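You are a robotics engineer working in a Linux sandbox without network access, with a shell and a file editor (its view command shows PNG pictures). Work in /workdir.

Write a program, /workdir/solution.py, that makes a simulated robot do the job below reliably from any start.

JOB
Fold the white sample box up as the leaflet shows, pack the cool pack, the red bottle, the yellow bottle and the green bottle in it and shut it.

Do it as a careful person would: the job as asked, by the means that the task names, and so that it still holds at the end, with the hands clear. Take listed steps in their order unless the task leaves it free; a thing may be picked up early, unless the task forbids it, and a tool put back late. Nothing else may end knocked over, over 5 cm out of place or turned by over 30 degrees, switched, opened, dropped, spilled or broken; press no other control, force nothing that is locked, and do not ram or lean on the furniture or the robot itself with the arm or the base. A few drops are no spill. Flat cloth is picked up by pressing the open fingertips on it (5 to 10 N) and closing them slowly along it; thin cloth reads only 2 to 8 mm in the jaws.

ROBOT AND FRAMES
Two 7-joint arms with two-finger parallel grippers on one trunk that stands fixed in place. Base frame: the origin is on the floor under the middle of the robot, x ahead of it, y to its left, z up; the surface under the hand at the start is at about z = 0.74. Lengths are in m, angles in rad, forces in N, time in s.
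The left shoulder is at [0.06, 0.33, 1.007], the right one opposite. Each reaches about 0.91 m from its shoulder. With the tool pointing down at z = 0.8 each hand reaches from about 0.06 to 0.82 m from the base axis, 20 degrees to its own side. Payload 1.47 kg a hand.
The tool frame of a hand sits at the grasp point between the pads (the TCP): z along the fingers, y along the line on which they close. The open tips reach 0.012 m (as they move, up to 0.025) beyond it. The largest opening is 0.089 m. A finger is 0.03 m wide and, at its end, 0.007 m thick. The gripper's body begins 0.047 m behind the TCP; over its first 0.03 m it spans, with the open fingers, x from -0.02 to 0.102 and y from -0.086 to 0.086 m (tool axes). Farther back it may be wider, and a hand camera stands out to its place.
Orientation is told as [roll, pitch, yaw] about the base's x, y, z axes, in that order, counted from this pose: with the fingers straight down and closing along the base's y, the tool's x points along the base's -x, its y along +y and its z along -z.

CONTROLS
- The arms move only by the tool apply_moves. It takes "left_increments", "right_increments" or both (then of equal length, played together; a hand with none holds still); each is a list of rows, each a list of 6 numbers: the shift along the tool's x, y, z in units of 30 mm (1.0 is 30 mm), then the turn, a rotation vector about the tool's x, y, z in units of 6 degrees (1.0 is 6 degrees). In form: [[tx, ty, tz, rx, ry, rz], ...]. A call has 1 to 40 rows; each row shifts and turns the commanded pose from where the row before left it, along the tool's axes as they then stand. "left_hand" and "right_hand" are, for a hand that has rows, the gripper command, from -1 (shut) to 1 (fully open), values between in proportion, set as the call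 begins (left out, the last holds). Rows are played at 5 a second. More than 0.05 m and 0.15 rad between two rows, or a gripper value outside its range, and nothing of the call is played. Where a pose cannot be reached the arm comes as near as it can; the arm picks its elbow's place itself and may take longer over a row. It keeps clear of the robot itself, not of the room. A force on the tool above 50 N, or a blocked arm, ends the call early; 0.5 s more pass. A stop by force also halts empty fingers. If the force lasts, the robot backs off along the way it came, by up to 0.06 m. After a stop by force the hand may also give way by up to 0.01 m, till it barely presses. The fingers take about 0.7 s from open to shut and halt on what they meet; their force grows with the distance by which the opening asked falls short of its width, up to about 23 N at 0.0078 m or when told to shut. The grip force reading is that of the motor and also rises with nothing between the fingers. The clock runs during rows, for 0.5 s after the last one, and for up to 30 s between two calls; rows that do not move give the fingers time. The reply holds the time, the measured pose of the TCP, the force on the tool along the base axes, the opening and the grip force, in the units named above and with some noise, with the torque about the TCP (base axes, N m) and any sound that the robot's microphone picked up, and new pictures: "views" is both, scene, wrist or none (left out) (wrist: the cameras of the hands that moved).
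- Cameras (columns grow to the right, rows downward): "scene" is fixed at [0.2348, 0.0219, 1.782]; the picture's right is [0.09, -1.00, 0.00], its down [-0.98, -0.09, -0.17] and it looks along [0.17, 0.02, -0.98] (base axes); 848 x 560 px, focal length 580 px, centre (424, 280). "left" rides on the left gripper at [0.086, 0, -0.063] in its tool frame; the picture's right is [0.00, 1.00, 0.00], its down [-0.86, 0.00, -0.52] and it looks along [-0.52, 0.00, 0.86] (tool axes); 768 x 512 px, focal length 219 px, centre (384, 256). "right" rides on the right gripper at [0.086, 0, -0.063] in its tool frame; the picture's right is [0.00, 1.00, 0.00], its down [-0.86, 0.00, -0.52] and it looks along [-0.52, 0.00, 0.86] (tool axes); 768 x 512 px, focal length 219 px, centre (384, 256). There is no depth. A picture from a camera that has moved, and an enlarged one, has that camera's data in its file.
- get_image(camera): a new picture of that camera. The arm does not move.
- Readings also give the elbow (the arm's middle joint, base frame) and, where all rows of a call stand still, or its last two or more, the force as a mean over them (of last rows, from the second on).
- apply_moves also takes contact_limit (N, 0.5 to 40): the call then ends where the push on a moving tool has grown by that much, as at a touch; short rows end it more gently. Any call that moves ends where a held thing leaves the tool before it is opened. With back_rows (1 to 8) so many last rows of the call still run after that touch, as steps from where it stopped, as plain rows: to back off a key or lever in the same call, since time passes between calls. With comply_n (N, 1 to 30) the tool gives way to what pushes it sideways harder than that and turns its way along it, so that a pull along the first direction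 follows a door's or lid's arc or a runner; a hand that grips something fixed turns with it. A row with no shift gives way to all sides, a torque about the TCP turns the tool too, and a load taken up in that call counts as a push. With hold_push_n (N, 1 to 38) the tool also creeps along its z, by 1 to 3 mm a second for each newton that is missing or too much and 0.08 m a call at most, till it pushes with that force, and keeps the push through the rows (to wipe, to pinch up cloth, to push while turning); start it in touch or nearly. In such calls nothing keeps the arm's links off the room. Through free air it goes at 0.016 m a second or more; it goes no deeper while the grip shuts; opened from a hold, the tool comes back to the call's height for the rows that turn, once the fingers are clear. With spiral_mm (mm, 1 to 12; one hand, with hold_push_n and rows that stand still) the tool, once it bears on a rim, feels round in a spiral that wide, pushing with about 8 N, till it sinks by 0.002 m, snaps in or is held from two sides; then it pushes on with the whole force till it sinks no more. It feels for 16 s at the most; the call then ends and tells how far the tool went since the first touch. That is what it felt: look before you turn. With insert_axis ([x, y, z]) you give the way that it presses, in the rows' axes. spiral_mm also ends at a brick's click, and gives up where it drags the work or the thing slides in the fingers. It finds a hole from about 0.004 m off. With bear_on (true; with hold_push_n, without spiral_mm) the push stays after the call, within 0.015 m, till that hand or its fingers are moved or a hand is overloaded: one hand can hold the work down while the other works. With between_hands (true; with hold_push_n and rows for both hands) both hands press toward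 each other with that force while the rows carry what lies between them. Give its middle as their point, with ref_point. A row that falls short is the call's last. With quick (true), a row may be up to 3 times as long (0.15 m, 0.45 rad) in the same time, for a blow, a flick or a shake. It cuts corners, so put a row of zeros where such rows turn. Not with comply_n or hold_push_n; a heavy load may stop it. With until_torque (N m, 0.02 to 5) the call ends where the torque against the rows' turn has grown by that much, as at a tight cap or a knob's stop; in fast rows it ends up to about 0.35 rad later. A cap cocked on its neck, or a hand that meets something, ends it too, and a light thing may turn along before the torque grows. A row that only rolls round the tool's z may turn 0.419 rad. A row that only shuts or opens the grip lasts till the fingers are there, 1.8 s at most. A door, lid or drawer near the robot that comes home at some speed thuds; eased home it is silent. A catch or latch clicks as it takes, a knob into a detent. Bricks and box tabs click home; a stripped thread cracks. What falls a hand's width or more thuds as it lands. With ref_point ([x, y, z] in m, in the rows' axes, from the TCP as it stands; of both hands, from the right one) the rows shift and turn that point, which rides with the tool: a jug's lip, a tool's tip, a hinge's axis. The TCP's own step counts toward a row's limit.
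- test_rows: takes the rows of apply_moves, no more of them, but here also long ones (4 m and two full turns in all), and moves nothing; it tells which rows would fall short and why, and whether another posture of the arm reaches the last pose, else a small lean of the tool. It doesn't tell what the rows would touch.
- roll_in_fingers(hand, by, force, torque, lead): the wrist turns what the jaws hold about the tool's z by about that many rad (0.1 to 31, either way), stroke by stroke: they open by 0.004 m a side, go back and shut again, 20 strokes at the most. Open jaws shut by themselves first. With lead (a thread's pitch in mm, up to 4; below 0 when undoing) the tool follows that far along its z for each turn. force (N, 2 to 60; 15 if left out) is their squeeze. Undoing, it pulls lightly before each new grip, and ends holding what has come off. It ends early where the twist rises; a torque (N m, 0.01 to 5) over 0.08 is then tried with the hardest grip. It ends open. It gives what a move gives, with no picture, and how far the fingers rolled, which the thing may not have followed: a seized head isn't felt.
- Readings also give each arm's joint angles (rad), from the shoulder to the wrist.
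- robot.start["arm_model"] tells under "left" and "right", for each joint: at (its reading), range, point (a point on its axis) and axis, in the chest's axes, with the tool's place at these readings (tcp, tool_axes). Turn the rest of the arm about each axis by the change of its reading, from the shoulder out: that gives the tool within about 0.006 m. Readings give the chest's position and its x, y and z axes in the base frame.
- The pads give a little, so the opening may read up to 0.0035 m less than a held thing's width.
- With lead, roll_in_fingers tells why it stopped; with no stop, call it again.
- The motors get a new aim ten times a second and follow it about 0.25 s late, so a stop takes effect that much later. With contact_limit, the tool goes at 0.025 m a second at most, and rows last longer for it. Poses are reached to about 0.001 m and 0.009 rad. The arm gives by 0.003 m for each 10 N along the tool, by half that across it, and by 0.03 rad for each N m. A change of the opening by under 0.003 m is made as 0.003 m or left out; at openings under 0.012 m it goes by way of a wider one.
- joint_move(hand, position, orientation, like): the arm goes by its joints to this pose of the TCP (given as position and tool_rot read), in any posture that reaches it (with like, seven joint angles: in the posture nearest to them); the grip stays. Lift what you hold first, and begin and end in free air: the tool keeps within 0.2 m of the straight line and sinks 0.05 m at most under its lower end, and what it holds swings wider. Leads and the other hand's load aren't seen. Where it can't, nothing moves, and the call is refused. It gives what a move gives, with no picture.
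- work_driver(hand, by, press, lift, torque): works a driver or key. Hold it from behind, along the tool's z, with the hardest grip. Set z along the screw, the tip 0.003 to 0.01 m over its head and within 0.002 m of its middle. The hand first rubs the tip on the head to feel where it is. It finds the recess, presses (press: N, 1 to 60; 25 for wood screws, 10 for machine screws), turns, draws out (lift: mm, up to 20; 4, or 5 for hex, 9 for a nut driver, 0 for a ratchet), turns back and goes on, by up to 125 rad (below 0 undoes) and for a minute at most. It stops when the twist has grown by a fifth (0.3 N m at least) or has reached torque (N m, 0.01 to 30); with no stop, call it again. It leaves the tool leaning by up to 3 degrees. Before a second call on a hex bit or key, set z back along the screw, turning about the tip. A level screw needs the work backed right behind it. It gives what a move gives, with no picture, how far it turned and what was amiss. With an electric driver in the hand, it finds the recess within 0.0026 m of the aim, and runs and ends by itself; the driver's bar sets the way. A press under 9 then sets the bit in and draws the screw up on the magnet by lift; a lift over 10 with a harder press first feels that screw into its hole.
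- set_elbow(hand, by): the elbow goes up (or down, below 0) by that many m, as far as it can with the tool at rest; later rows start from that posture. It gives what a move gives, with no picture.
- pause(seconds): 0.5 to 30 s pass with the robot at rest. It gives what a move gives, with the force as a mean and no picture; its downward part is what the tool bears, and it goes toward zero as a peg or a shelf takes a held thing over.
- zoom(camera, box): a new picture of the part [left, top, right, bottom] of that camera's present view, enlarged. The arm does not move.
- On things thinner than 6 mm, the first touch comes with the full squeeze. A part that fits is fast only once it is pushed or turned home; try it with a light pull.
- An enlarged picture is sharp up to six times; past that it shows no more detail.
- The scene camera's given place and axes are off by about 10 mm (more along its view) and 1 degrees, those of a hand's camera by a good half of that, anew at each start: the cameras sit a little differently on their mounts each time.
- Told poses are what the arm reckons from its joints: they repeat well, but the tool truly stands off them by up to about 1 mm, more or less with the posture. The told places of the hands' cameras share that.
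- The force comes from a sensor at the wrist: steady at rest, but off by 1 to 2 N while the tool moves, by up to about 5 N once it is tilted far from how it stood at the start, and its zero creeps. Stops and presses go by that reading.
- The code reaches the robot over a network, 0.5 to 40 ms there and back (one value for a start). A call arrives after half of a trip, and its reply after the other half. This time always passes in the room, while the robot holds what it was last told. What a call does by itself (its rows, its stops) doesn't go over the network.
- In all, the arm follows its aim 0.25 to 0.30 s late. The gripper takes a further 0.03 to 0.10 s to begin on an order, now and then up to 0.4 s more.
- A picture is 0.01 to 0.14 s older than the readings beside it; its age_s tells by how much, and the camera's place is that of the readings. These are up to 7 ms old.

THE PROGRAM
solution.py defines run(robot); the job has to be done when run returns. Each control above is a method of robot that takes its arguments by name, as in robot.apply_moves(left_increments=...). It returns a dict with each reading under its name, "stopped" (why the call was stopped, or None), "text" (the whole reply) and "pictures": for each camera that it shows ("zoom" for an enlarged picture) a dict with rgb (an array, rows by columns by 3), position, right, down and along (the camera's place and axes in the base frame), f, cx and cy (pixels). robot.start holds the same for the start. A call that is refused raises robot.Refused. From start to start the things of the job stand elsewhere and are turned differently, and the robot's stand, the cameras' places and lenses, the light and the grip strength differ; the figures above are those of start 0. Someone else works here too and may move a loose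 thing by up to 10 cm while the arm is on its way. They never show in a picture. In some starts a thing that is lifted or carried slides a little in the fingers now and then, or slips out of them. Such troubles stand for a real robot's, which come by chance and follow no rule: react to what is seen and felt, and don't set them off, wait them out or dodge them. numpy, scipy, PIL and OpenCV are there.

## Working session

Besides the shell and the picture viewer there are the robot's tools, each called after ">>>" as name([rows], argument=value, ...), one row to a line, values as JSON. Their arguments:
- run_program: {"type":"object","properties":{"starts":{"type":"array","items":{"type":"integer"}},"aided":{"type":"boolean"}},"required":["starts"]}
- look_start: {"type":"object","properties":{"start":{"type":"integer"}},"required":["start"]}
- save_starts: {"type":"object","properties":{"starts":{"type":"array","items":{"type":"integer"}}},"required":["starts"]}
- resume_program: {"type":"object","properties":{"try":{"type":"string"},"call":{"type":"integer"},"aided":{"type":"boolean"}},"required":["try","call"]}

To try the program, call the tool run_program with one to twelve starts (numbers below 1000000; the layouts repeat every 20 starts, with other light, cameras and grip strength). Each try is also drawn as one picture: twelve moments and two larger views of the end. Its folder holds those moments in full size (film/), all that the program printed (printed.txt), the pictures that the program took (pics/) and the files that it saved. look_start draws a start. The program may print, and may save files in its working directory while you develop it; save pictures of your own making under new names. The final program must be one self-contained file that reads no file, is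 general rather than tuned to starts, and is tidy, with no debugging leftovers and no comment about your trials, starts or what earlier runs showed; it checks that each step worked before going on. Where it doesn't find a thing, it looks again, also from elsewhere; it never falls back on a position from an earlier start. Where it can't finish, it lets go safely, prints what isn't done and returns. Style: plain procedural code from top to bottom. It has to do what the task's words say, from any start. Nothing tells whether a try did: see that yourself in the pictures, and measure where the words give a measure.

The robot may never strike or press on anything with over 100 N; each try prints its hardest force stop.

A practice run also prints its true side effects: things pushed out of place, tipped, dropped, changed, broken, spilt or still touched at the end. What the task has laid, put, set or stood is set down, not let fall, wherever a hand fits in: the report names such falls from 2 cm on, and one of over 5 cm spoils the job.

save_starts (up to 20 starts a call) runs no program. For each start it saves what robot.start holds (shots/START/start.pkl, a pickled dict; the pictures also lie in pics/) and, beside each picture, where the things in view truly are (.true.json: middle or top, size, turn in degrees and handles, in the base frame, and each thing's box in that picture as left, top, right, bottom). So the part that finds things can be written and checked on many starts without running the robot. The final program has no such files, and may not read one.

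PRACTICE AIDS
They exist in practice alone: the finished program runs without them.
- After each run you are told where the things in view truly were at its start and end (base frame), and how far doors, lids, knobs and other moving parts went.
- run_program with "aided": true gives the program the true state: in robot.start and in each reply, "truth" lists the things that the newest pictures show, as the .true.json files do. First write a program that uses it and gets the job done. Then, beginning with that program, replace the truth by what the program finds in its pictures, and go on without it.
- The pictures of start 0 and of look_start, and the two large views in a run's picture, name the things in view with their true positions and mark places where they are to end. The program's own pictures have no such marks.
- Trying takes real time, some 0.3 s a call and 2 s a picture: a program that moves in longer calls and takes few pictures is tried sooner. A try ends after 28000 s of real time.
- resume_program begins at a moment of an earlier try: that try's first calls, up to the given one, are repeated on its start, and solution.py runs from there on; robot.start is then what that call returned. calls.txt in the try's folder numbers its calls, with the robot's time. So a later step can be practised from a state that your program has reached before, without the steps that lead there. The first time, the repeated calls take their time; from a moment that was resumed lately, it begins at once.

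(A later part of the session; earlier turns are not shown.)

```bash
cd /workdir; ls; ls dev runs; cat dev/base.py dev/kin.py
```

```text
dev
pics
runs
shots
solution.py
start0
dev:
base.py
e1.py
e2.py
e3.py
e4.py
e5.py
e6.py
e7.py
e8.py
fitk.py
grip_rect.py
kin.py
mk.sh
mont.py
ops.py
ortho.py
outl.py

runs:
002_start7
003_start7
004_start6
005_start8
006_start8
007_start13
008_start13
009_start13
010_start13
011_start13
012_start13
013_start13
014_start2
015_start2
016_start6
017_start6
018_start6
019_start6
import numpy as np, pickle
from PIL import Image
from scipy.spatial.transform import Rotation as Rot
np.set_printoptions(precision=4, suppress=True, linewidth=170)
R0 = np.diag([-1.0, 1.0, -1.0])
def rx(d): return Rot.from_euler('x', d, degrees=True).as_matrix()
def ry(d): return Rot.from_euler('y', d, degrees=True).as_matrix()
def rz(d): return Rot.from_euler('z', d, degrees=True).as_matrix()
class S: pass
G = S()
def meas(h, r=None):
    r = r or G.last
    return np.array(r[h+'_position']), Rot.from_euler('xyz', r[h+'_tool_rot']).as_matrix() @ R0
def init(robot, n=0):
    G.off = {}; G.c = np.zeros(3); G.Rb = np.eye(3)
    G.robot = robot; G.last = robot.start; G.cmd = {h: meas(h) for h in ('left', 'right')}; G.T = {}; G.n = 0; G.calls = -1
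    upd(robot.start); G.start0 = robot.start if 'arm_model' in robot.start else pickle.load(open(f'/workdir/shots/{n}/start.pkl', 'rb'))
def upd(r):
    G.calls += 1
    for t in r.get('truth', []) or []:
        G.T[t['name'].replace('white sample ', '')] = dict(t, n=G.calls)
def seg(a, b, n):
    rv = Rot.from_matrix(a[1].T @ b[1]).as_rotvec()
    return [(a[0] + (b[0]-a[0])*k/n, a[1] @ Rot.from_rotvec(rv*k/n).as_matrix()) for k in range(1, n+1)]
def need(a, b, step, turn):
    return max(1, int(np.ceil(np.linalg.norm(b[0]-a[0])/step-1e-9)), int(np.ceil(Rot.from_matrix(a[1].T @ b[1]).magnitude()/turn-1e-9)))
def rows(a, path):
    out = []
    for b in path:
        out.append(list(a[1].T @ (b[0]-a[0])/0.03) + list(np.degrees(Rot.from_matrix(a[1].T @ b[1]).as_rotvec())/6))
        a = b
    return [[float(v) for v in r] for r in out]
def go(left=None, right=None, step=0.03, turn=0.12, lg=None, rg=None, hold=0, **kw):
    W = {h: ([w] if isinstance(w, tuple) else list(w)) for h, w in (('left', left), ('right', right)) if w is not None}
    for h, g in (('left', lg), ('right', rg)):
        if g is not None and h not in W: W[h] = [G.cmd[h]]
    m = max(len(w) for w in W.values())
    P = {h: [] for h in W}; cur = {h: G.cmd[h] for h in W}
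    for i in range(m):
        tg = {h: W[h][min(i, len(W[h])-1)] for h in W}
        n = max(need(cur[h], tg[h], step, turn) for h in W)
        for h in W: P[h] += seg(cur[h], tg[h], n); cur[h] = tg[h]
    for h in W: P[h] += [cur[h]]*hold
    N = len(next(iter(P.values())))
    for s in range(0, N, 40):
        a = dict(kw)
        if s+40 < N: a.pop('views', None)
        for h in W: a[h+'_increments'] = rows(G.cmd[h], P[h][s:s+40])
        if lg is not None: a['left_hand'] = lg
        if rg is not None: a['right_hand'] = rg
        r = G.robot.apply_moves(**a); G.last = r; upd(r); G.n += 1
        for h in W: G.cmd[h] = P[h][s:s+40][-1]
        for k in r:
            if 'sound' in k or 'heard' in k: print('SOUND', k, r[k])
        if r['stopped']:
            print('STOP', r['stopped'])
            for h in G.cmd: G.cmd[h] = meas(h)
            raise RuntimeError('stopped')
    for h in W:
        e = np.linalg.norm(meas(h)[0]-G.cmd[h][0])
        if e > 0.02 and np.linalg.norm(r[h+'_force']) < 8: print('short', h, round(e, 4), r[h+'_joint angles'])
    return r
def pic(cam, name=None):
    r = G.robot.get_image(camera=cam); upd(r)
    p = r['pictures'][cam]
    if name: keep(p, name)
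    return p
def keep(p, name):
    Image.fromarray(p['rgb']).save(name+'.png'); pickle.dump({k: v for k, v in p.items() if k != 'rgb'}, open(name+'.pkl', 'wb'))
def zoom(cam, box, name=None):
    W, H = (848, 560) if cam == 'scene' else (768, 512)
    box = np.clip(box, 0, [W, H, W, H])
    r = G.robot.zoom(camera=cam, box=[float(v) for v in box]); upd(r)
    p = r['pictures']['zoom']
    if name: keep(p, name)
    return p
def proj(p, X):
    d = np.asarray(X) - p['position']
    z = d @ p['along']
    return np.stack([p['cx'] + p['f']*(d @ p['right'])/z, p['cy'] + p['f']*(d @ p['down'])/z], -1)
def angles():
    return {k[4:]: t['now'] for k, t in G.T.items() if 'now' in t}
def skew(a): return np.array([[0, -a[2], a[1]], [a[2], 0, -a[0]], [-a[1], a[0], 0]])
class Arm:
    def __init__(s, start, h):
        m = start['arm_model'][h]; C = np.array(start['chest position']); A = np.array(start['chest axes']).T
        s.at = np.array(m['at']); s.lo, s.hi = np.array(m['range']).T
        s.P = C + np.array(m['point']) @ A.T; s.A = np.array(m['axis']) @ A.T; s.A /= np.linalg.norm(s.A, axis=1)[:, None]
        s.tcp = C + A @ m['tcp']; s.R = Rot.from_matrix(A @ np.array(m['tool_axes']).T).as_matrix()
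        s.K = [skew(a) for a in s.A]; s.K2 = [k @ k for k in s.K]
    def fk(s, q):
        R = np.eye(3); t = np.zeros(3); P = np.zeros((7, 3)); A = np.zeros((7, 3))
        for i in range(7):
            P[i] = R @ s.P[i] + t; A[i] = R @ s.A[i]; d = q[i]-s.at[i]
            R = R @ (np.eye(3) + np.sin(d)*s.K[i] + (1-np.cos(d))*s.K2[i]); t = P[i] - R @ s.P[i]
        return R @ s.tcp + t, R @ s.R, P, A
    def ik(s, pose, q, n=60, pref=None):
        q = np.array(q, float)
        for it in range(n):
            p, R, P, A = s.fk(q)
            e = np.r_[pose[0]-p, 0.2*Rot.from_matrix(pose[1] @ R.T).as_rotvec()]
            err = np.linalg.norm(e)
            if err < 2e-4 and (pref is None or it > 12): break
            J = np.vstack([np.cross(A, p-P).T, 0.2*A.T])
            Ji = J.T @ np.linalg.inv(J @ J.T + 1e-4*np.eye(6))
            dq = Ji @ (e*min(1, 0.1/err))
            if pref is not None and it < n-10: dq += (np.eye(7)-Ji @ J) @ ((pref-q)*[0.0,0.05,0.3,0.0,0.1,0.05,0.02])
            q = np.clip(q + dq*min(1, 0.4/(abs(dq).max()+1e-9)), s.lo+0.05, s.hi-0.05)
        return q, err
    def solve(s, pose):
        d = pose[0]-s.P[0]; a = np.arctan2(d[1], d[0])*s.A[0][2]
        best = None
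        for j7 in (0, -2, 2):
            for j5 in (0, -1.2, 1.2):
                q0 = np.array([a, 0, 0, 1.8, j5, 1.3, j7]); q, e = s.ik(pose, q0, pref=np.array([a, 0, 0, 1.8, 0, 1.3, 0]))
                if e < 1e-3:
                    c = -min((q-s.lo).min(), (s.hi-q).min()) + 0.2*abs(q[2])
                    if best is None or c < best[0]: best = (c, q)
            if best is not None and best[0] < -0.5: break
        return None if best is None else best[1]
def jmove(h, pose):
    arm = Arm(G.start0, h); q = arm.solve(pose)
    print('jm', h, q.round(2))
    r = G.robot.joint_move(hand=h, position=[float(v) for v in pose[0]], orientation=[float(v) for v in Rot.from_matrix(pose[1] @ R0.T).as_euler('xyz')], like=[float(v) for v in q])
    G.last = r; G.cmd[h] = pose; upd(r)
    return r
def tipz(gap): return 0.012 + 0.055*np.sqrt(1-((gap/2-0.009)/0.055)**2) - 0.04204
def gcmd(gap): return float(np.clip(2*gap/0.0888-1, -1, 1))
def frame(z, x):
    z = np.array(z, float); z /= np.linalg.norm(z); x = np.array(x, float); x -= z*(x @ z); x /= np.linalg.norm(x)
    return np.stack([x, np.cross(z, x), z], 1)
def BP(tip, R, off=(0, 0), gap=0.0):
    """pose whose finger point (mm, tool x/y at tip level) lies at tip (mm, box frame, z from the table)"""
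    Rw = G.Rb @ R
    return G.c + G.Rb @ np.array(tip, float)/1000 - Rw @ [off[0]/1000, off[1]/1000, tipz(gap)], Rw
PIV = {'box left side': (-96.5, 0), 'box right side': (96.5, 0), 'box front wall': (0, -69), 'box back wall': (0, 69)}
def setbox():
    b = G.T['box']; A = [(0, 0)]; B = [b['centre'][:2]]
    for k, v in PIV.items():
        if k in G.T and G.T[k]['n'] == b['n']: A.append(v); B.append(G.T[k]['pivot'][:2])
    A = np.array(A)/1000; B = np.array(B); y = b['yaw']
    if len(A) > 3:
        H = (A-A.mean(0)).T @ (B-B.mean(0)); y2 = np.degrees(np.arctan2(H[0, 1]-H[1, 0], H[0, 0]+H[1, 1])); y += np.clip((y2-y+180) % 360-180, -0.5, 0.5)*0.7
    G.Rb = rz(y); G.yaw = y; G.c = np.r_[(B - A @ G.Rb[:2, :2].T).mean(0), 0.74]
def tipnow(h):
    p, R = meas(h); return 1000*G.Rb.T @ (p + R[:, 2]*tipz(G.last[h+'_finger_gap']) - G.c)
def F(h): return G.Rb.T @ np.array(G.last.get(h+'_mean force', G.last[h+'_force']))
def rep(tag=''):
    print(tag, 'L', tipnow('left').round(1), F('left').round(2), 'R', tipnow('right').round(1), F('right').round(2))
def ang(names=None):
    a = angles(); b = G.T['box']
    print('   ', {k: v for k, v in a.items() if abs(v) > 0.4}, (1000*G.Rb.T @ (np.array(b['centre'])-G.c)).round(0), b['yaw'], b['tilt'], 't %.0f' % G.last['time'], 'call', G.calls)
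```

```bash
cd /workdir; cat dev/ops.py dev/e8.py dev/mk.sh dev/mont.py
```

```text
UP = np.array([0, 0, 1.0]); EX = np.array([1.0, 0, 0]); EY = np.array([0, 1.0, 0])
GIVE = np.array([0.9, 0.78, 1.05, 1.25, 0.8, 1.2, 1.0])*1e-3
def unit(v): v = np.array(v, float); return v/np.linalg.norm(v)
def axrot(a, d): return Rot.from_rotvec(unit(a)*np.radians(d)).as_matrix()
def cs(d): return np.cos(np.radians(d)), np.sin(np.radians(d))
def V(*a): return np.array(a, float)
def mv(h, w, **kw): return go(**{h: w}, **kw)
def grip(h, gap, hold=4, **kw): return go(**{h[0]+'g': gcmd(gap)}, hold=hold, **kw)
def other(h): return 'left' if h == 'right' else 'right'
def look(tag='', cam='scene', name=None):
    pic(cam, name); print(tag, end=' '); ang()
def comp(h):
    """mm of give for each N on the tip, box axes"""
    p, R, P, A = Arm(G.start0, h).fk(np.array(G.last[h+'_joint angles']))
    J = np.cross(A, p + R[:, 2]*0.024 - P).T
    return G.Rb.T @ (1000*(J*GIVE) @ J.T + 0.19*np.eye(3) + 0.08*np.outer(R[:, 2], R[:, 2])) @ G.Rb
def shift(h, d):
    p, R = G.cmd[h]; return (p + G.Rb @ np.array(d, float)/1000, R)
def reach(R, m): return 15*abs(m @ R[:, 0]) + 7*abs(m @ R[:, 1])
def press(h, xy, R, force=25, z=3.4):
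    t = V(*xy, z+reach(R, UP)*0.9)
    down(h, BP(t+UP*8, R)); F0 = F(h)
    mv(h, [BP(t, R), BP(t - comp(h) @ UP*force, R)], step=0.004, hold=2)
    for i in range(3):
        e = F(h) - F0 - UP*force
        if np.linalg.norm(e) < 3.5: break
        mv(h, shift(h, comp(h) @ e), hold=2)
    G.off[h] = BP(t+UP*1, R)
    print('press', h, i, tipnow(h).round(1), (F(h)-F0).round(1))
def down(h, w): mv(h, w, step=0.02, hold=2, contact_limit=6)
def unpress(h, dz=70):
    p, R = G.off[h]; mv(h, G.off[h], step=0.006); mv(h, (p+UP*dz/1000, R))
def rise(h, dz=100): mv(h, shift(h, UP*dz))
def lift(h, R, hinge, out, L, force, tan, upto, stops=(12.5,), gap=0.0):
    hinge = np.array(hinge, float); out = np.array(out, float)
    e = hinge + out*(L+reach(R, out)+500*gap); e[2] = 0.4
    down(h, BP(e+out*6+UP*5, R, gap=gap)); F0 = F(h); C = comp(h)
    mv(h, [BP(e+out*6-C @ UP*4, R, gap=gap), BP(e-out*3.5-C @ UP*4, R, gap=gap)], step=0.003, hold=2)
    want = out*force + UP*2.5
    for i in range(5):
        d = F(h) - F0 - want; print('  pre', (tipnow(h)-e).round(1), (F(h)-F0).round(1))
        if tipnow(h)[2] > 1.8: raise RuntimeError('RODE')
        if tipnow(h)[2] < -0.4: d[2] = max(d[2], 0)
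        if abs(d @ out) < 0.15*force and abs(d[2]) < 2.5: break
        if (F(h)-F0) @ out < 3: mv(h, shift(h, -out*2.5), hold=2)
        else: mv(h, shift(h, C @ d), hold=2)
    t0 = tipnow(h); c0 = 1000*G.Rb.T @ (G.cmd[h][0] + G.cmd[h][1][:, 2]*tipz(gap) - G.c) + C @ (F(h)-F0)
    def axes(a):
        c, s = cs(a); return out*c + UP*s, UP*c - out*s
    def at(a):
        er, et = axes(a)
        return BP(c0 + L*(er-out) - 1.5*(et-UP) - C @ (er*force - et*tan*min(1, a/13)), R, gap=gap)
    a0 = 0
    for a in (*stops, upto):
        mv(h, [at(b) for b in np.arange(a0+2.5, a+0.1, 2.5)], step=0.01, hold=2); a0 = a
        er, et = axes(a); d = tipnow(h) - t0 + out*L; f = F(h)-F0
        print('  a', a, 'meas %.1f r %.1f rad %.1f tan %.1f' % (np.degrees(np.arctan2(d[2], d @ out)), np.linalg.norm(d), f @ er, -f @ et))
        c0 = c0 + C @ er*np.clip(f @ er - force, -4, 4)*0.7
    t = tipnow(h)
    mv(h, [BP(t+out*8, R), BP(e+out*5+UP*t[2], R), BP(e+out*5+UP*2.5, R)], step=0.01)
    return F0
def holdR(h): return frame([0.12, 0, -1], [0, 1, 0]) if h == 'left' else frame([-0.22, 0.3, -1], [0, 1, 0])
def fold(w, RW, hinge, out, L, hxy, RH, force=12, tan=4.5, top=145):
    h = other(w); hinge = V(*hinge, 1.5); out = V(*out, 0); half = reach(RW, out)
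    go(**{h: BP([*hxy, 60], RH), w: BP(hinge+out*(L+half+6)+UP*60, RW)})
    press(h, hxy, RH, 30)
    F0 = lift(w, RW, hinge, out, L, force, tan, 45)
    r = L-7
    def at(th):
        c, sn = cs(th)
        if th < 90: return hinge + out*(L*c+1.5*sn+half) + UP*min(r, L*sn-9)
        return hinge + out*(r*c+1.5*sn+half) + UP*(r*sn-1.5*c)
    mv(w, [BP(at(t), RW) for t in range(15, 91, 5)], step=0.012, hold=2); print('  90', tipnow(w).round(1), (F(w)-F0).round(1))
    mv(w, [BP(at(t), RW) for t in np.linspace(100, top, 7)], step=0.012, hold=2); print('  top', tipnow(w).round(1), (F(w)-F0).round(1)); look('held')
    mv(w, [BP(at(t), RW) for t in np.linspace(top, 90, 5)] + [BP(hinge+out*35+UP*(r+3), RW), BP(hinge+out*38+UP*70, RW)], step=0.015); unpress(h); look('free')
def side(s, w):
    fold(w, frame([0, 0, -1], [0, 1, 0]), (96.5*s, 0), (s, 0), 43, (-55 if s > 0 else 30, 15), holdR(other(w)))
def ear(s, t, w, top=170, hxy=None):
    """s: +1 right, t: -1 front / +1 back"""
    h = other(w); hxy = hxy or [-45 if s > 0 else 25, -25*t]; RH = holdR(h); RW = frame(-UP, EY)
    o = V(96.5*s, 65.8*t, 7)
    def at(a, gap=0, r=34):
        c, sn = cs(a); d = c*t*EY - sn*s*EX; m = -sn*t*EY - c*s*EX
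        return o + r*d - m*(1.5+gap+reach(RW, m))
    go(**{h: BP([*hxy, 70], RH), w: BP(at(0, 33)+UP*60, RW)})
    press(h, hxy, RH, 20)
    down(w, BP(at(0, 33), RW)); F0 = F(w)
    mv(w, [BP(at(b), RW) for b in np.arange(0, 41, 10)], step=0.012, hold=2); print('  40', tipnow(w).round(1), (F(w)-F0).round(1)); look('held')
    mv(w, [BP(at(b), RW) for b in np.arange(50, top+1, 10)], step=0.012, hold=2); print('  top', tipnow(w).round(1), (F(w)-F0).round(1)); look('held')
    mv(w, [BP(at(b), RW) for b in np.arange(top, 69, -20)] + [BP(at(70)+UP*70, RW)]); unpress(h); look('free')
def pry(h, R, hinge, out, pt, n, force, tan, upto, stops, auto=False):
    """pt: contact point on the flat card, n: outward normal of the contact"""
    hinge = V(*hinge, 1.5); out = V(*out, 0); n = unit([*n, 0]); L = (V(*pt, 0)-hinge) @ out
    e = V(*pt, 0.4) + n*reach(R, n)
    down(h, BP(e+n*6+UP*5, R)); F0 = F(h); C = comp(h)
    mv(h, [BP(e+n*6-C @ UP*4, R), BP(e-n*3-C @ UP*4, R)], step=0.003, hold=2)
    want = n*force + UP*2.5
    for i in range(5):
        d = F(h) - F0 - want; print('  pre', (tipnow(h)-e).round(1), (F(h)-F0).round(1))
        if tipnow(h)[2] > 1.8: raise RuntimeError('RODE')
        if tipnow(h)[2] < -0.4: d[2] = max(d[2], 0)
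        if abs(d @ n) < 0.15*force and abs(d[2]) < 2.5: break
        if (F(h)-F0) @ n < 3: mv(h, shift(h, -n*2.5), hold=2)
        else: mv(h, shift(h, C @ d), hold=2)
    t0 = tipnow(h); c0 = 1000*G.Rb.T @ (G.cmd[h][0] + G.cmd[h][1][:, 2]*tipz(0) - G.c) + C @ (F(h)-F0)
    def axes(a):
        c, s = cs(a); er = out*c + UP*s; return er, UP*c - out*s, n + (n @ out)*(er-out)
    def at(a):
        er, et, m = axes(a)
        return BP(c0 + L*(er-out) - 1.0*(et-UP) - C @ (m*force - et*tan*min(1, a/13)), R)
    a0 = 0
    for a in (*stops, upto):
        er, et, m = axes((a+a0)/2)
        kw = dict(hold_push_n=force, insert_axis=[float(v) for v in -R.T @ m]) if auto else {}
        r = mv(h, [at(b) for b in np.linspace(a0, a, int((a-a0)/2.4)+1)[1:]], step=0.01, hold=2, **kw); a0 = a
        if auto: print(r['text'][:150].replace('\n', ' '), '...', r['text'][-200:].replace('\n', ' '))
        er, et, m = axes(a); d = tipnow(h) - t0 + out*L; f = F(h)-F0
        print('  a', a, 'meas %.1f r %.1f n %.1f tan %.1f' % (np.degrees(np.arctan2(d[2], d @ out)), np.hypot(d[2], d @ out), f @ m, -f @ et), f.round(1))
        if not auto: c0 = c0 + C @ m*np.clip(f @ m - force, -4, 4)*0.8
    look('pried'); mv(h, shift(h, n*14), step=0.005, hold=2); print('  off', (1000*(meas(h)[0]-G.cmd[h][0])).round(1)); G.cmd[h] = (meas(h)[0], G.cmd[h][1])
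    return F0
def front(w='left', x0=-40):
    h = other(w); RW = frame(-UP, -EX); RH = holdR(h); half = 7
    def P(y, z): return BP([x0, y-half, z], RW)
    def see(tag):
        pic(w, 'f'+tag); pic('scene'); a = angles()
        print(tag, tipnow(w).round(1), (F(w)-F0).round(1), 'g %.1f' % (1000*G.last[w+'_finger_gap']), [a.get(k) for k in ('front wall', 'wall top', 'inner wall', 'left side', 'right side', 'left front ear', 'right front ear')])
    n = unit([-1, -0.5, 0]); R1 = frame(-UP, [n[1], -n[0], 0])
    go(**{h: BP([25, -15, 80], RH), w: BP(V(-90.4, -159.3, 80)+n*13, R1)})
    press(h, [25, -15], RH, 32)
    F0 = pry(w, R1, (0, -69), (0, -1), (-90.4, -159.3), n[:2], 9, 3, 40, (12.5, 25), auto=True); look('lifted')
    unpress(h, 10); press(h, [30, 35], RH, 25)
    mv(w, [BP([-110, -175, 60], R1), P(-170, 60)]); down(w, P(-168, 3)); F0 = F(w)
    mv(w, [P(-69-90.3*cs(a)[0]-1.5*cs(a)[1], min(75, 90.3*cs(a)[1]-12)) for a in range(10, 91, 5)], step=0.012, hold=2); see('90')
    for aa in ((10, 20, 30), (40, 50, 60), (70, 80, 90)):
        mv(w, [P(-69+30*cs(a)[1]-1.5*cs(a)[0], 44.7+30*cs(a)[0]+1.5*cs(a)[1]) for a in aa], step=0.008, hold=2); see('a%d' % aa[-1])
    g = 0.042
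    mv(w, BP([x0, -54, 46], RW, gap=g), lg=gcmd(g), step=0.004, hold=3); see('open')
    for z in (36, 24, 12):
        mv(w, BP([x0, -54, z], RW, gap=g), step=0.004, hold=2); see('z%d' % z)
    unpress(h)
    r = go(left=BP([x0, -65.6, 12], RW, gap=g), lg=-1, hold=4); print([k for k in r if 'left' not in k and 'right' not in k]); see('shut')
    grip(w, 0.03); rise(w, 90); see('free')
def drag(h, c1, yaw1, s=-1, cam=1, force=18):
    R = frame(-UP, EX*cam); g = 0.0888; t = V(111*s, 178, 3.4); M = V(0, 0.057, 0)
    jmove(h, BP(t+UP*80, R, gap=g)); mv(h, BP(t+UP*6, R, gap=g), hold=2); F0 = F(h)
    mv(h, BP(t-comp(h) @ UP*force, R, gap=g), step=0.003, hold=2); print('drag press', tipnow(h).round(1), (F(h)-F0).round(1))
    m0 = G.c+G.Rb @ M; y0 = G.yaw; m1 = V(*c1, 0.74)+rz(yaw1) @ M; n = 3; k0 = 0
    for k1 in np.linspace(0, 1, n+1)[1:]:
        W = []; d = comp(h) @ UP*force
        for k in np.linspace(k0, k1, 5)[1:]:
            G.Rb = rz(y0+k*(yaw1-y0)); G.c = m0 + k*(m1-m0) - G.Rb @ M; W.append(BP(t-d, R, gap=g))
        mv(h, W, step=0.012, turn=0.07, hold=2); k0 = k1; print('  ', (tipnow(h)-t).round(1), F(h).round(1))
    rise(h, 60); look('dragged')
def run(robot):
    init(robot, 6); look(); setbox()
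    front()
#!/bin/bash
cd /workdir; cat "$@" > solution.py
import sys
from PIL import Image
cols=int(sys.argv[1]); w=int(sys.argv[2]); fs=sys.argv[3:]
ims=[Image.open(f).convert('RGB') for f in fs]
h=int(w*ims[0].height/ims[0].width)
W=Image.new('RGB',(cols*w,h*((len(fs)+cols-1)//cols)))
for i,im in enumerate(ims): W.paste(im.resize((w,h),Image.LANCZOS),((i%cols)*w,(i//cols)*h))
W.save('/tmp/m.png')
```

>>> resume_program(try="runs/019_start6", call=69, aided=true)

```text
start 6: the program ran to its end; ended at 204 s after 54 calls; force stops 0; side effects: none; picture: runs/020_start6/film.png
truly, at the start (base frame, m): white sample box middle [0.473, 0.152, 0.741], turned -4.0 degrees; cool pack middle [0.52, -0.296, 0.758], turned -68.0 degrees; white sample box inside top [0.473, 0.154, 0.743], turned -4.0 degrees; red bottle middle [0.421, -0.214, 0.763], turned -68.0 degrees; yellow bottle middle [0.477, -0.191, 0.763], turned -68.0 degrees; green bottle middle [0.532, -0.168, 0.763], turned -68.0 degrees; white sample board middle [0.497, -0.24, 0.744], turned -68.0 degrees; white sample box front wall middle [0.466, 0.061, 0.741], turned to -0.0 degrees (shut 90.0, open 0.0); white sample box left side middle [0.355, 0.16, 0.741], turned to 0.0 degrees (shut 90.0, open 0.0); white sample box wall top middle [0.465, 0.037, 0.741], turned to -0.0 degrees (shut 90.0, open 0.0); white sample box back wall middle [0.479, 0.243, 0.741], turned to -0.0 degrees (shut 90.0, open 0.0); white sample box left front ear middle [0.349, 0.067, 0.741], turned to -0.0 degrees (shut 90.0, open 0.0); white sample box inner wall middle [0.463, 0.012, 0.741], turned to 0.0 degrees (shut 90.0, open 0.0); white sample box left back ear middle [0.361, 0.25, 0.741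], turned to 0.0 degrees (shut 90.0, open 0.0); white sample box right side middle [0.591, 0.144, 0.741], turned to 0.0 degrees (shut 90.0, open 0.0); white sample box right front ear middle [0.584, 0.051, 0.741], turned to -0.0 degrees (shut 90.0, open 0.0)
truly, at the end (base frame, m): white sample box middle [0.437, 0.225, 0.742], turned -63.0 degrees; cool pack middle [0.52, -0.296, 0.758], turned -68.0 degrees; white sample box inside top [0.439, 0.226, 0.743], turned -63.0 degrees; red bottle middle [0.421, -0.214, 0.763], turned -68.0 degrees; yellow bottle middle [0.477, -0.191, 0.763], turned -68.0 degrees; green bottle middle [0.532, -0.168, 0.763], turned -68.0 degrees; white sample box left front ear middle [0.341, 0.267, 0.772], turned to 87.8 degrees (shut 90.0, open 0.0); white sample box right side middle [0.486, 0.129, 0.76], turned to 58.6 degrees (shut 90.0, open 0.0); white sample box back wall middle [0.518, 0.266, 0.742], turned to -0.1 degrees (shut 90.0, open 0.0); white sample box right front ear middle [0.416, 0.119, 0.774], turned to 87.7 degrees (shut 90.0, open 0.0); white sample box right back ear middle [0.567, 0.17, 0.76], turned to -1.0 degrees (shut 90.0, open 0.0); white sample box front wall middle [0.356, 0.184, 0.742], turned to 0.3 degrees (shut 90.0, open 0.0); white sample box wall top middle [0.334, 0.173, 0.742], turned to -0.3 degrees (shut 90.0, open 0.0); white sample box left side middle [0.389, 0.319, 0.761], turned to 65.0 degrees (shut 90.0, open 0.0); white sample box inner wall middle [0.312, 0.162, 0.742], turned to -0.0 degrees (shut 90.0, open 0.0); white sample box left back ear middle [0.47, 0.36, 0.761], turned to -0.7 degrees (shut 90.0, open 0.0)
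truly, parts that move: white sample box front wall turns from 90 (shut) to 0 (open) degrees: -0 at the start, -0 to 9.3 on the way, 0.3 at the end; white sample box left side turns from 90 (shut) to 0 (open) degrees: 0 at the start, 0 to 139.2 on the way, 65 at the end; white sample box wall top turns from 90 (shut) to 0 (open) degrees: -0 at the start, -0.4 to 3.8 on the way, -0.3 at the end; white sample box back wall turns from 90 (shut) to 0 (open) degrees: -0 at the start, -0.1 to -0 on the way, -0.1 at the end; white sample box left front ear turns from 90 (shut) to 0 (open) degrees: -0 at the start, -9.2 to 167.3 on the way, 87.8 at the end; white sample box inner wall turns from 90 (shut) to 0 (open) degrees: 0 at the start, 0 to 2.7 on the way, -0 at the end; white sample box left back ear turns from 90 (shut) to 0 (open) degrees: 0 at the start, -9.2 to 0 on the way, -0.7 at the end; white sample box right side turns from 90 (shut) to 0 (open) degrees: 0 at the start, 0 to 136.2 on the way, 58.6 at the end
1.0, 0.0, 0.0006], [0.0, 1.0, 0.0001], [-0.0006, -0.0001, 1.0]]
  a 12.5 meas 13.2 r 90.0 n 8.3 tan 2.0 [-7.7 -3.4 -1.3]
time: 157.2 left_position: [0.2626, 0.237, 0.8038] left_tool_rot: [0.0, 0.003, -2.211] left_force: [0.2, -0.1, 0.3] left_mean force: [-0.09, -0.02, 0. ... -0.1619, 1.2099] left joints allow a turn about the tool's z of: [5.236, -2.094] chest position: [-0.0004, -0.0003, 1.007] chest axes: [[1.0, 0.0, 0.0004], [0.0, 1.0, 0.0002], [-0.0004, -0.0002, 1.0]]
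  a 25 meas 27.7 r 87.4 n 0.2 tan 0.1 [-0.1 -0.3  0.1]
short left 0.0218 [1.426, -1.04, -1.18, 2.902, -1.068, 1.147, 2.115]
time: 159.4 left_position: [0.288, 0.2297, 0.8183] left_tool_rot: [0.0, 0.003, -2.211] left_force: [-0.2, -0.3, 0.2] left_mean force: [0.05, -0.22, 0. ... -0.1619, 1.2099] left joints allow a turn about the tool's z of: [5.411, -2.269] chest position: [-0.0004, -0.0003, 1.007] chest axes: [[1.0, 0.0, 0.0005], [0.0, 1.0, 0.0002], [-0.0005, -0.0002, 1.0]]
  a 40 meas 43.5 r 80.0 n -0.1 tan 0.3 [ 0.2 -0.3 -0.1]
pried     {'right side': 58.5, 'right front ear': 87.7, 'right back ear': -1.0, 'left side': 65.0, 'left back ear': -0.7, 'left front ear': 87.6} [ 1. -0.  1.] -63.0 0 t 159 call 12
short left 0.0218 [1.351, -1.08, -1.143, 2.948, -1.063, 1.169, 2.091]
  off [ 15.9 -14.   -5.2]
lifted     {'right side': 58.5, 'right front ear': 87.7, 'right back ear': -1.0, 'left side': 65.0, 'left back ear': -0.7, 'left front ear': 87.6} [ 1. -0.  1.] -63.0 0 t 161 call 14
press right 1 [29.8 34.8  7.1] [-0.7  0.7 24. ]
90 [-39.9 -76.9  74.4] [-0.1  0.   0. ] g 0.0 [0.2, -0.3, -0.0, 65.0, 58.6, 87.6, 87.7]
a30 [-39.5 -61.9  71.3] [-0.1 -0.3 -0.1] g 0.0 [0.2, -0.3, -0.0, 65.0, 58.6, 87.6, 87.7]
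a60 [-39.8 -50.7  61. ] [-0.1  0.  -0.1] g 0.0 [0.2, -0.3, -0.0, 65.0, 58.6, 87.6, 87.7]
a90 [-39.4 -45.6  46.3] [-0.1 -0.1 -0.1] g 0.0 [0.2, -0.3, -0.0, 65.0, 58.6, 87.6, 87.7]
open [-39.5 -54.2  45.4] [ 0.  -0.  -0.2] g 42.4 [0.2, -0.3, -0.0, 65.0, 58.6, 85.6, 87.7]
z36 [-40.1 -54.   35.5] [-0.   0.  -0.2] g 42.4 [0.2, -0.3, -0.0, 65.0, 58.6, 85.6, 87.7]
z24 [-39.7 -53.7  23.4] [-0.   0.   0.2] g 42.4 [0.2, -0.3, -0.0, 65.0, 58.6, 85.6, 87.7]
z12 [-40.1 -53.3  11.8] [ 0.1 -0.   0.1] g 42.4 [0.2, -0.3, -0.0, 65.0, 58.6, 85.6, 87.7]
['stopped', 'text', 'time', 'chest position', 'chest axes', 'truth', 'pictures']
shut [-40.2 -65.3  11. ] [ 0.  -0.1  0.2] g 2.8 [0.3, -0.3, -0.0, 65.0, 58.6, 89.8, 87.7]
free [-39.8 -64.8 100.7] [ 0.  -0.1 -0.1] g 30.0 [0.3, -0.3, -0.0, 65.0, 58.6, 87.8, 87.7]
```

```bash
cd /workdir; ls runs/003_start7 start0/pics
```

```text
runs/003_start7:
calls.txt
film
film.png
pics
printed.txt
solution.py
z0.png
z1.png
z10.png
z2.png
z3.png
z4.png
z5.png
z6.png
z7.png
z8.png
z9.png

start0/pics:
000_left.json
000_left.png
000_right.json
000_right.png
000_scene.json
000_scene.png
```

```bash
cd /workdir; cut -c1-260 runs/020_start6/printed.txt | head -30; cat runs/020_start6/calls.txt | sed -n 68,90p | cut -c1-250; ls runs/020_start6/film runs/020_start6/pics
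```

```text
     {'right side': 58.5, 'right front ear': 87.7, 'right back ear': -1.0, 'left side': 65.0} [437. 225. 742.] -63.0 0 t 134 call 1
press right 1 [ 24.3 -15.4   7.3] [-0.2 -0.2 31.9]
  pre [ 0.7 -0.7 -1.3] [-2.6 -1.9  1.1]
  pre [ 1.5 -0.3 -1.4] [-6.5 -4.1  3.2]
time: 155.2 left_position: [0.2515, 0.2366, 0.7837] left_tool_rot: [-0.012, 0.002, -2.213] left_force: [-6.1, 5.3, -1.0] left_mean force: [-6.29, 5.45 ...  -0.1619, 1.2099] left joints allow a turn about the tool's z of: [5.236, -1.92] chest position: [-0.0005
  a 12.5 meas 13.2 r 90.0 n 8.3 tan 2.0 [-7.7 -3.4 -1.3]
time: 157.2 left_position: [0.2626, 0.237, 0.8038] left_tool_rot: [0.0, 0.003, -2.211] left_force: [0.2, -0.1, 0.3] left_mean force: [-0.09, -0.02, 0. ... -0.1619, 1.2099] left joints allow a turn about the tool's z of: [5.236, -2.094] chest position: [-0.0004
  a 25 meas 27.7 r 87.4 n 0.2 tan 0.1 [-0.1 -0.3  0.1]
short left 0.0218 [1.426, -1.04, -1.18, 2.902, -1.068, 1.147, 2.115]
time: 159.4 left_position: [0.288, 0.2297, 0.8183] left_tool_rot: [0.0, 0.003, -2.211] left_force: [-0.2, -0.3, 0.2] left_mean force: [0.05, -0.22, 0. ... -0.1619, 1.2099] left joints allow a turn about the tool's z of: [5.411, -2.269] chest position: [-0.0004
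  a 40 meas 43.5 r 80.0 n -0.1 tan 0.3 [ 0.2 -0.3 -0.1]
pried     {'right side': 58.5, 'right front ear': 87.7, 'right back ear': -1.0, 'left side': 65.0, 'left back ear': -0.7, 'left front ear': 87.6} [ 1. -0.  1.] -63.0 0 t 159 call 12
short left 0.0218 [1.351, -1.08, -1.143, 2.948, -1.063, 1.169, 2.091]
  off [ 15.9 -14.   -5.2]
lifted     {'right side': 58.5, 'right front ear': 87.7, 'right back ear': -1.0, 'left side': 65.0, 'left back ear': -0.7, 'left front ear': 87.6} [ 1. -0.  1.] -63.0 0 t 161 call 14
press right 1 [29.8 34.8  7.1] [-0.7  0.7 24. ]
90 [-39.9 -76.9  74.4] [-0.1  0.   0. ] g 0.0 [0.2, -0.3, -0.0, 65.0, 58.6, 87.6, 87.7]
a30 [-39.5 -61.9  71.3] [-0.1 -0.3 -0.1] g 0.0 [0.2, -0.3, -0.0, 65.0, 58.6, 87.6, 87.7]
a60 [-39.8 -50.7  61. ] [-0.1  0.  -0.1] g 0.0 [0.2, -0.3, -0.0, 65.0, 58.6, 87.6, 87.7]
a90 [-39.4 -45.6  46.3] [-0.1 -0.1 -0.1] g 0.0 [0.2, -0.3, -0.0, 65.0, 58.6, 87.6, 87.7]
open [-39.5 -54.2  45.4] [ 0.  -0.  -0.2] g 42.4 [0.2, -0.3, -0.0, 65.0, 58.6, 85.6, 87.7]
z36 [-40.1 -54.   35.5] [-0.   0.  -0.2] g 42.4 [0.2, -0.3, -0.0, 65.0, 58.6, 85.6, 87.7]
z24 [-39.7 -53.7  23.4] [-0.   0.   0.2] g 42.4 [0.2, -0.3, -0.0, 65.0, 58.6, 85.6, 87.7]
z12 [-40.1 -53.3  11.8] [ 0.1 -0.   0.1] g 42.4 [0.2, -0.3, -0.0, 65.0, 58.6, 85.6, 87.7]
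['stopped', 'text', 'time', 'chest position', 'chest axes', 'truth', 'pictures']
shut [-40.2 -65.3  11. ] [ 0.  -0.1  0.2] g 2.8 [0.3, -0.3, -0.0, 65.0, 58.6, 89.8, 87.7]
free [-39.8 -64.8 100.7] [ 0.  -0.1 -0.1] g 30.0 [0.3, -0.3, -0.0, 65.0, 58.6, 87.8, 87.7]
68 133.6 s apply_moves
69 133.7 s get_image
70 133.7 s get_image
71 136.0 s apply_moves
72 140.4 s apply_moves
73 143.4 s apply_moves
74 144.6 s apply_moves
75 149.9 s apply_moves
76 152.1 s apply_moves
77 153.3 s apply_moves
78 155.2 s apply_moves
79 157.2 s apply_moves
80 159.4 s apply_moves
81 159.4 s get_image
82 161.1 s apply_moves
83 161.1 s get_image
84 162.9 s apply_moves
85 163.7 s apply_moves
86 166.7 s apply_moves
87 169.4 s apply_moves
88 170.6 s apply_moves
89 173.6 s apply_moves
90 176.9 s apply_moves
runs/020_start6/film:
00_16s.png
01_36s.png
02_60s.png
03_78s.png
04_96s.png
05_120s.png
06_134s.png
07_161s.png
08_182s.png
09_187s.png
10_195s.png
11_204s.png

runs/020_start6/pics:
092_scene.json
092_scene.png
093_scene.json
093_scene.png
106_scene.json
106_scene.png
108_scene.json
108_scene.png
119_left.json
119_left.png
120_scene.json
120_scene.png
122_left.json
122_left.png
123_scene.json
123_scene.png
125_left.json
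125_left.png
126_scene.json
126_scene.png
128_left.json
128_left.png
129_scene.json
129_scene.png
131_left.json
131_left.png
132_scene.json
132_scene.png
134_left.json
134_left.png
135_scene.json
135_scene.png
137_left.json
137_left.png
138_scene.json
138_scene.png
140_left.json
140_left.png
141_scene.json
141_scene.png
145_left.json
145_left.png
146_scene.json
146_scene.png
149_left.json
149_left.png
150_scene.json
150_scene.png
```

View /workdir/runs/020_start6/film.png

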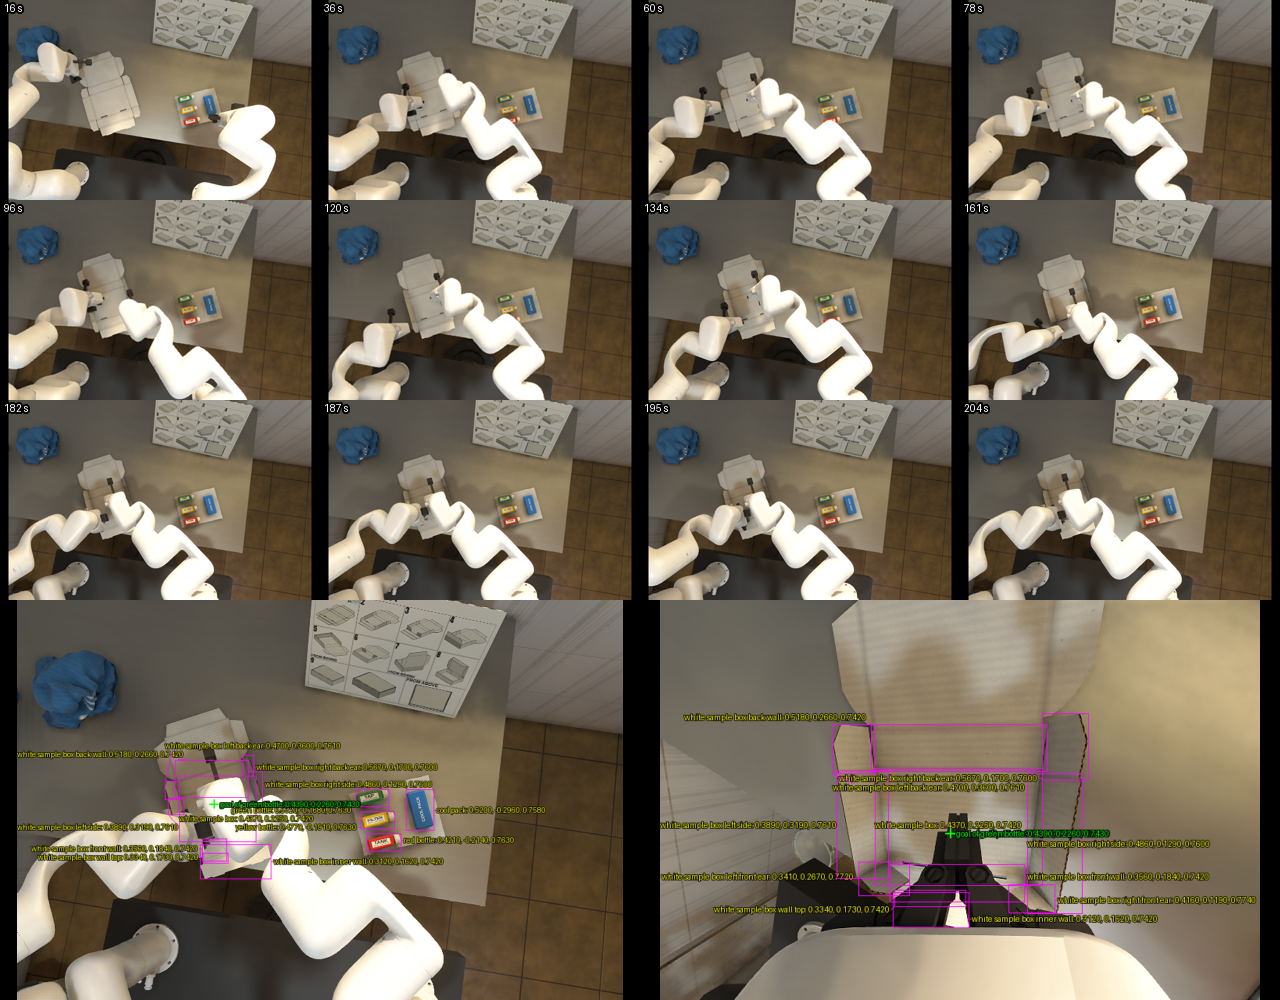

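```bash
cd /workdir; sed -i 's/n\[:2\], 9, 3, 40, (12.5, 25), auto=True); look(.lifted.)/n[:2], 11, 3, 50, (12.5,), auto=False); look("lifted")\n    if angles()["front wall"] < 10: return/' dev/ops.py; grep -n "lifted" -A1 dev/ops.py; dev/mk.sh dev/base.py dev/kin.py dev/ops.py dev/e8.py
```

```text
131:    F0 = pry(w, R1, (0, -69), (0, -1), (-90.4, -159.3), n[:2], 11, 3, 50, (12.5,), auto=False); look("lifted")
132-    if angles()["front wall"] < 10: return
```

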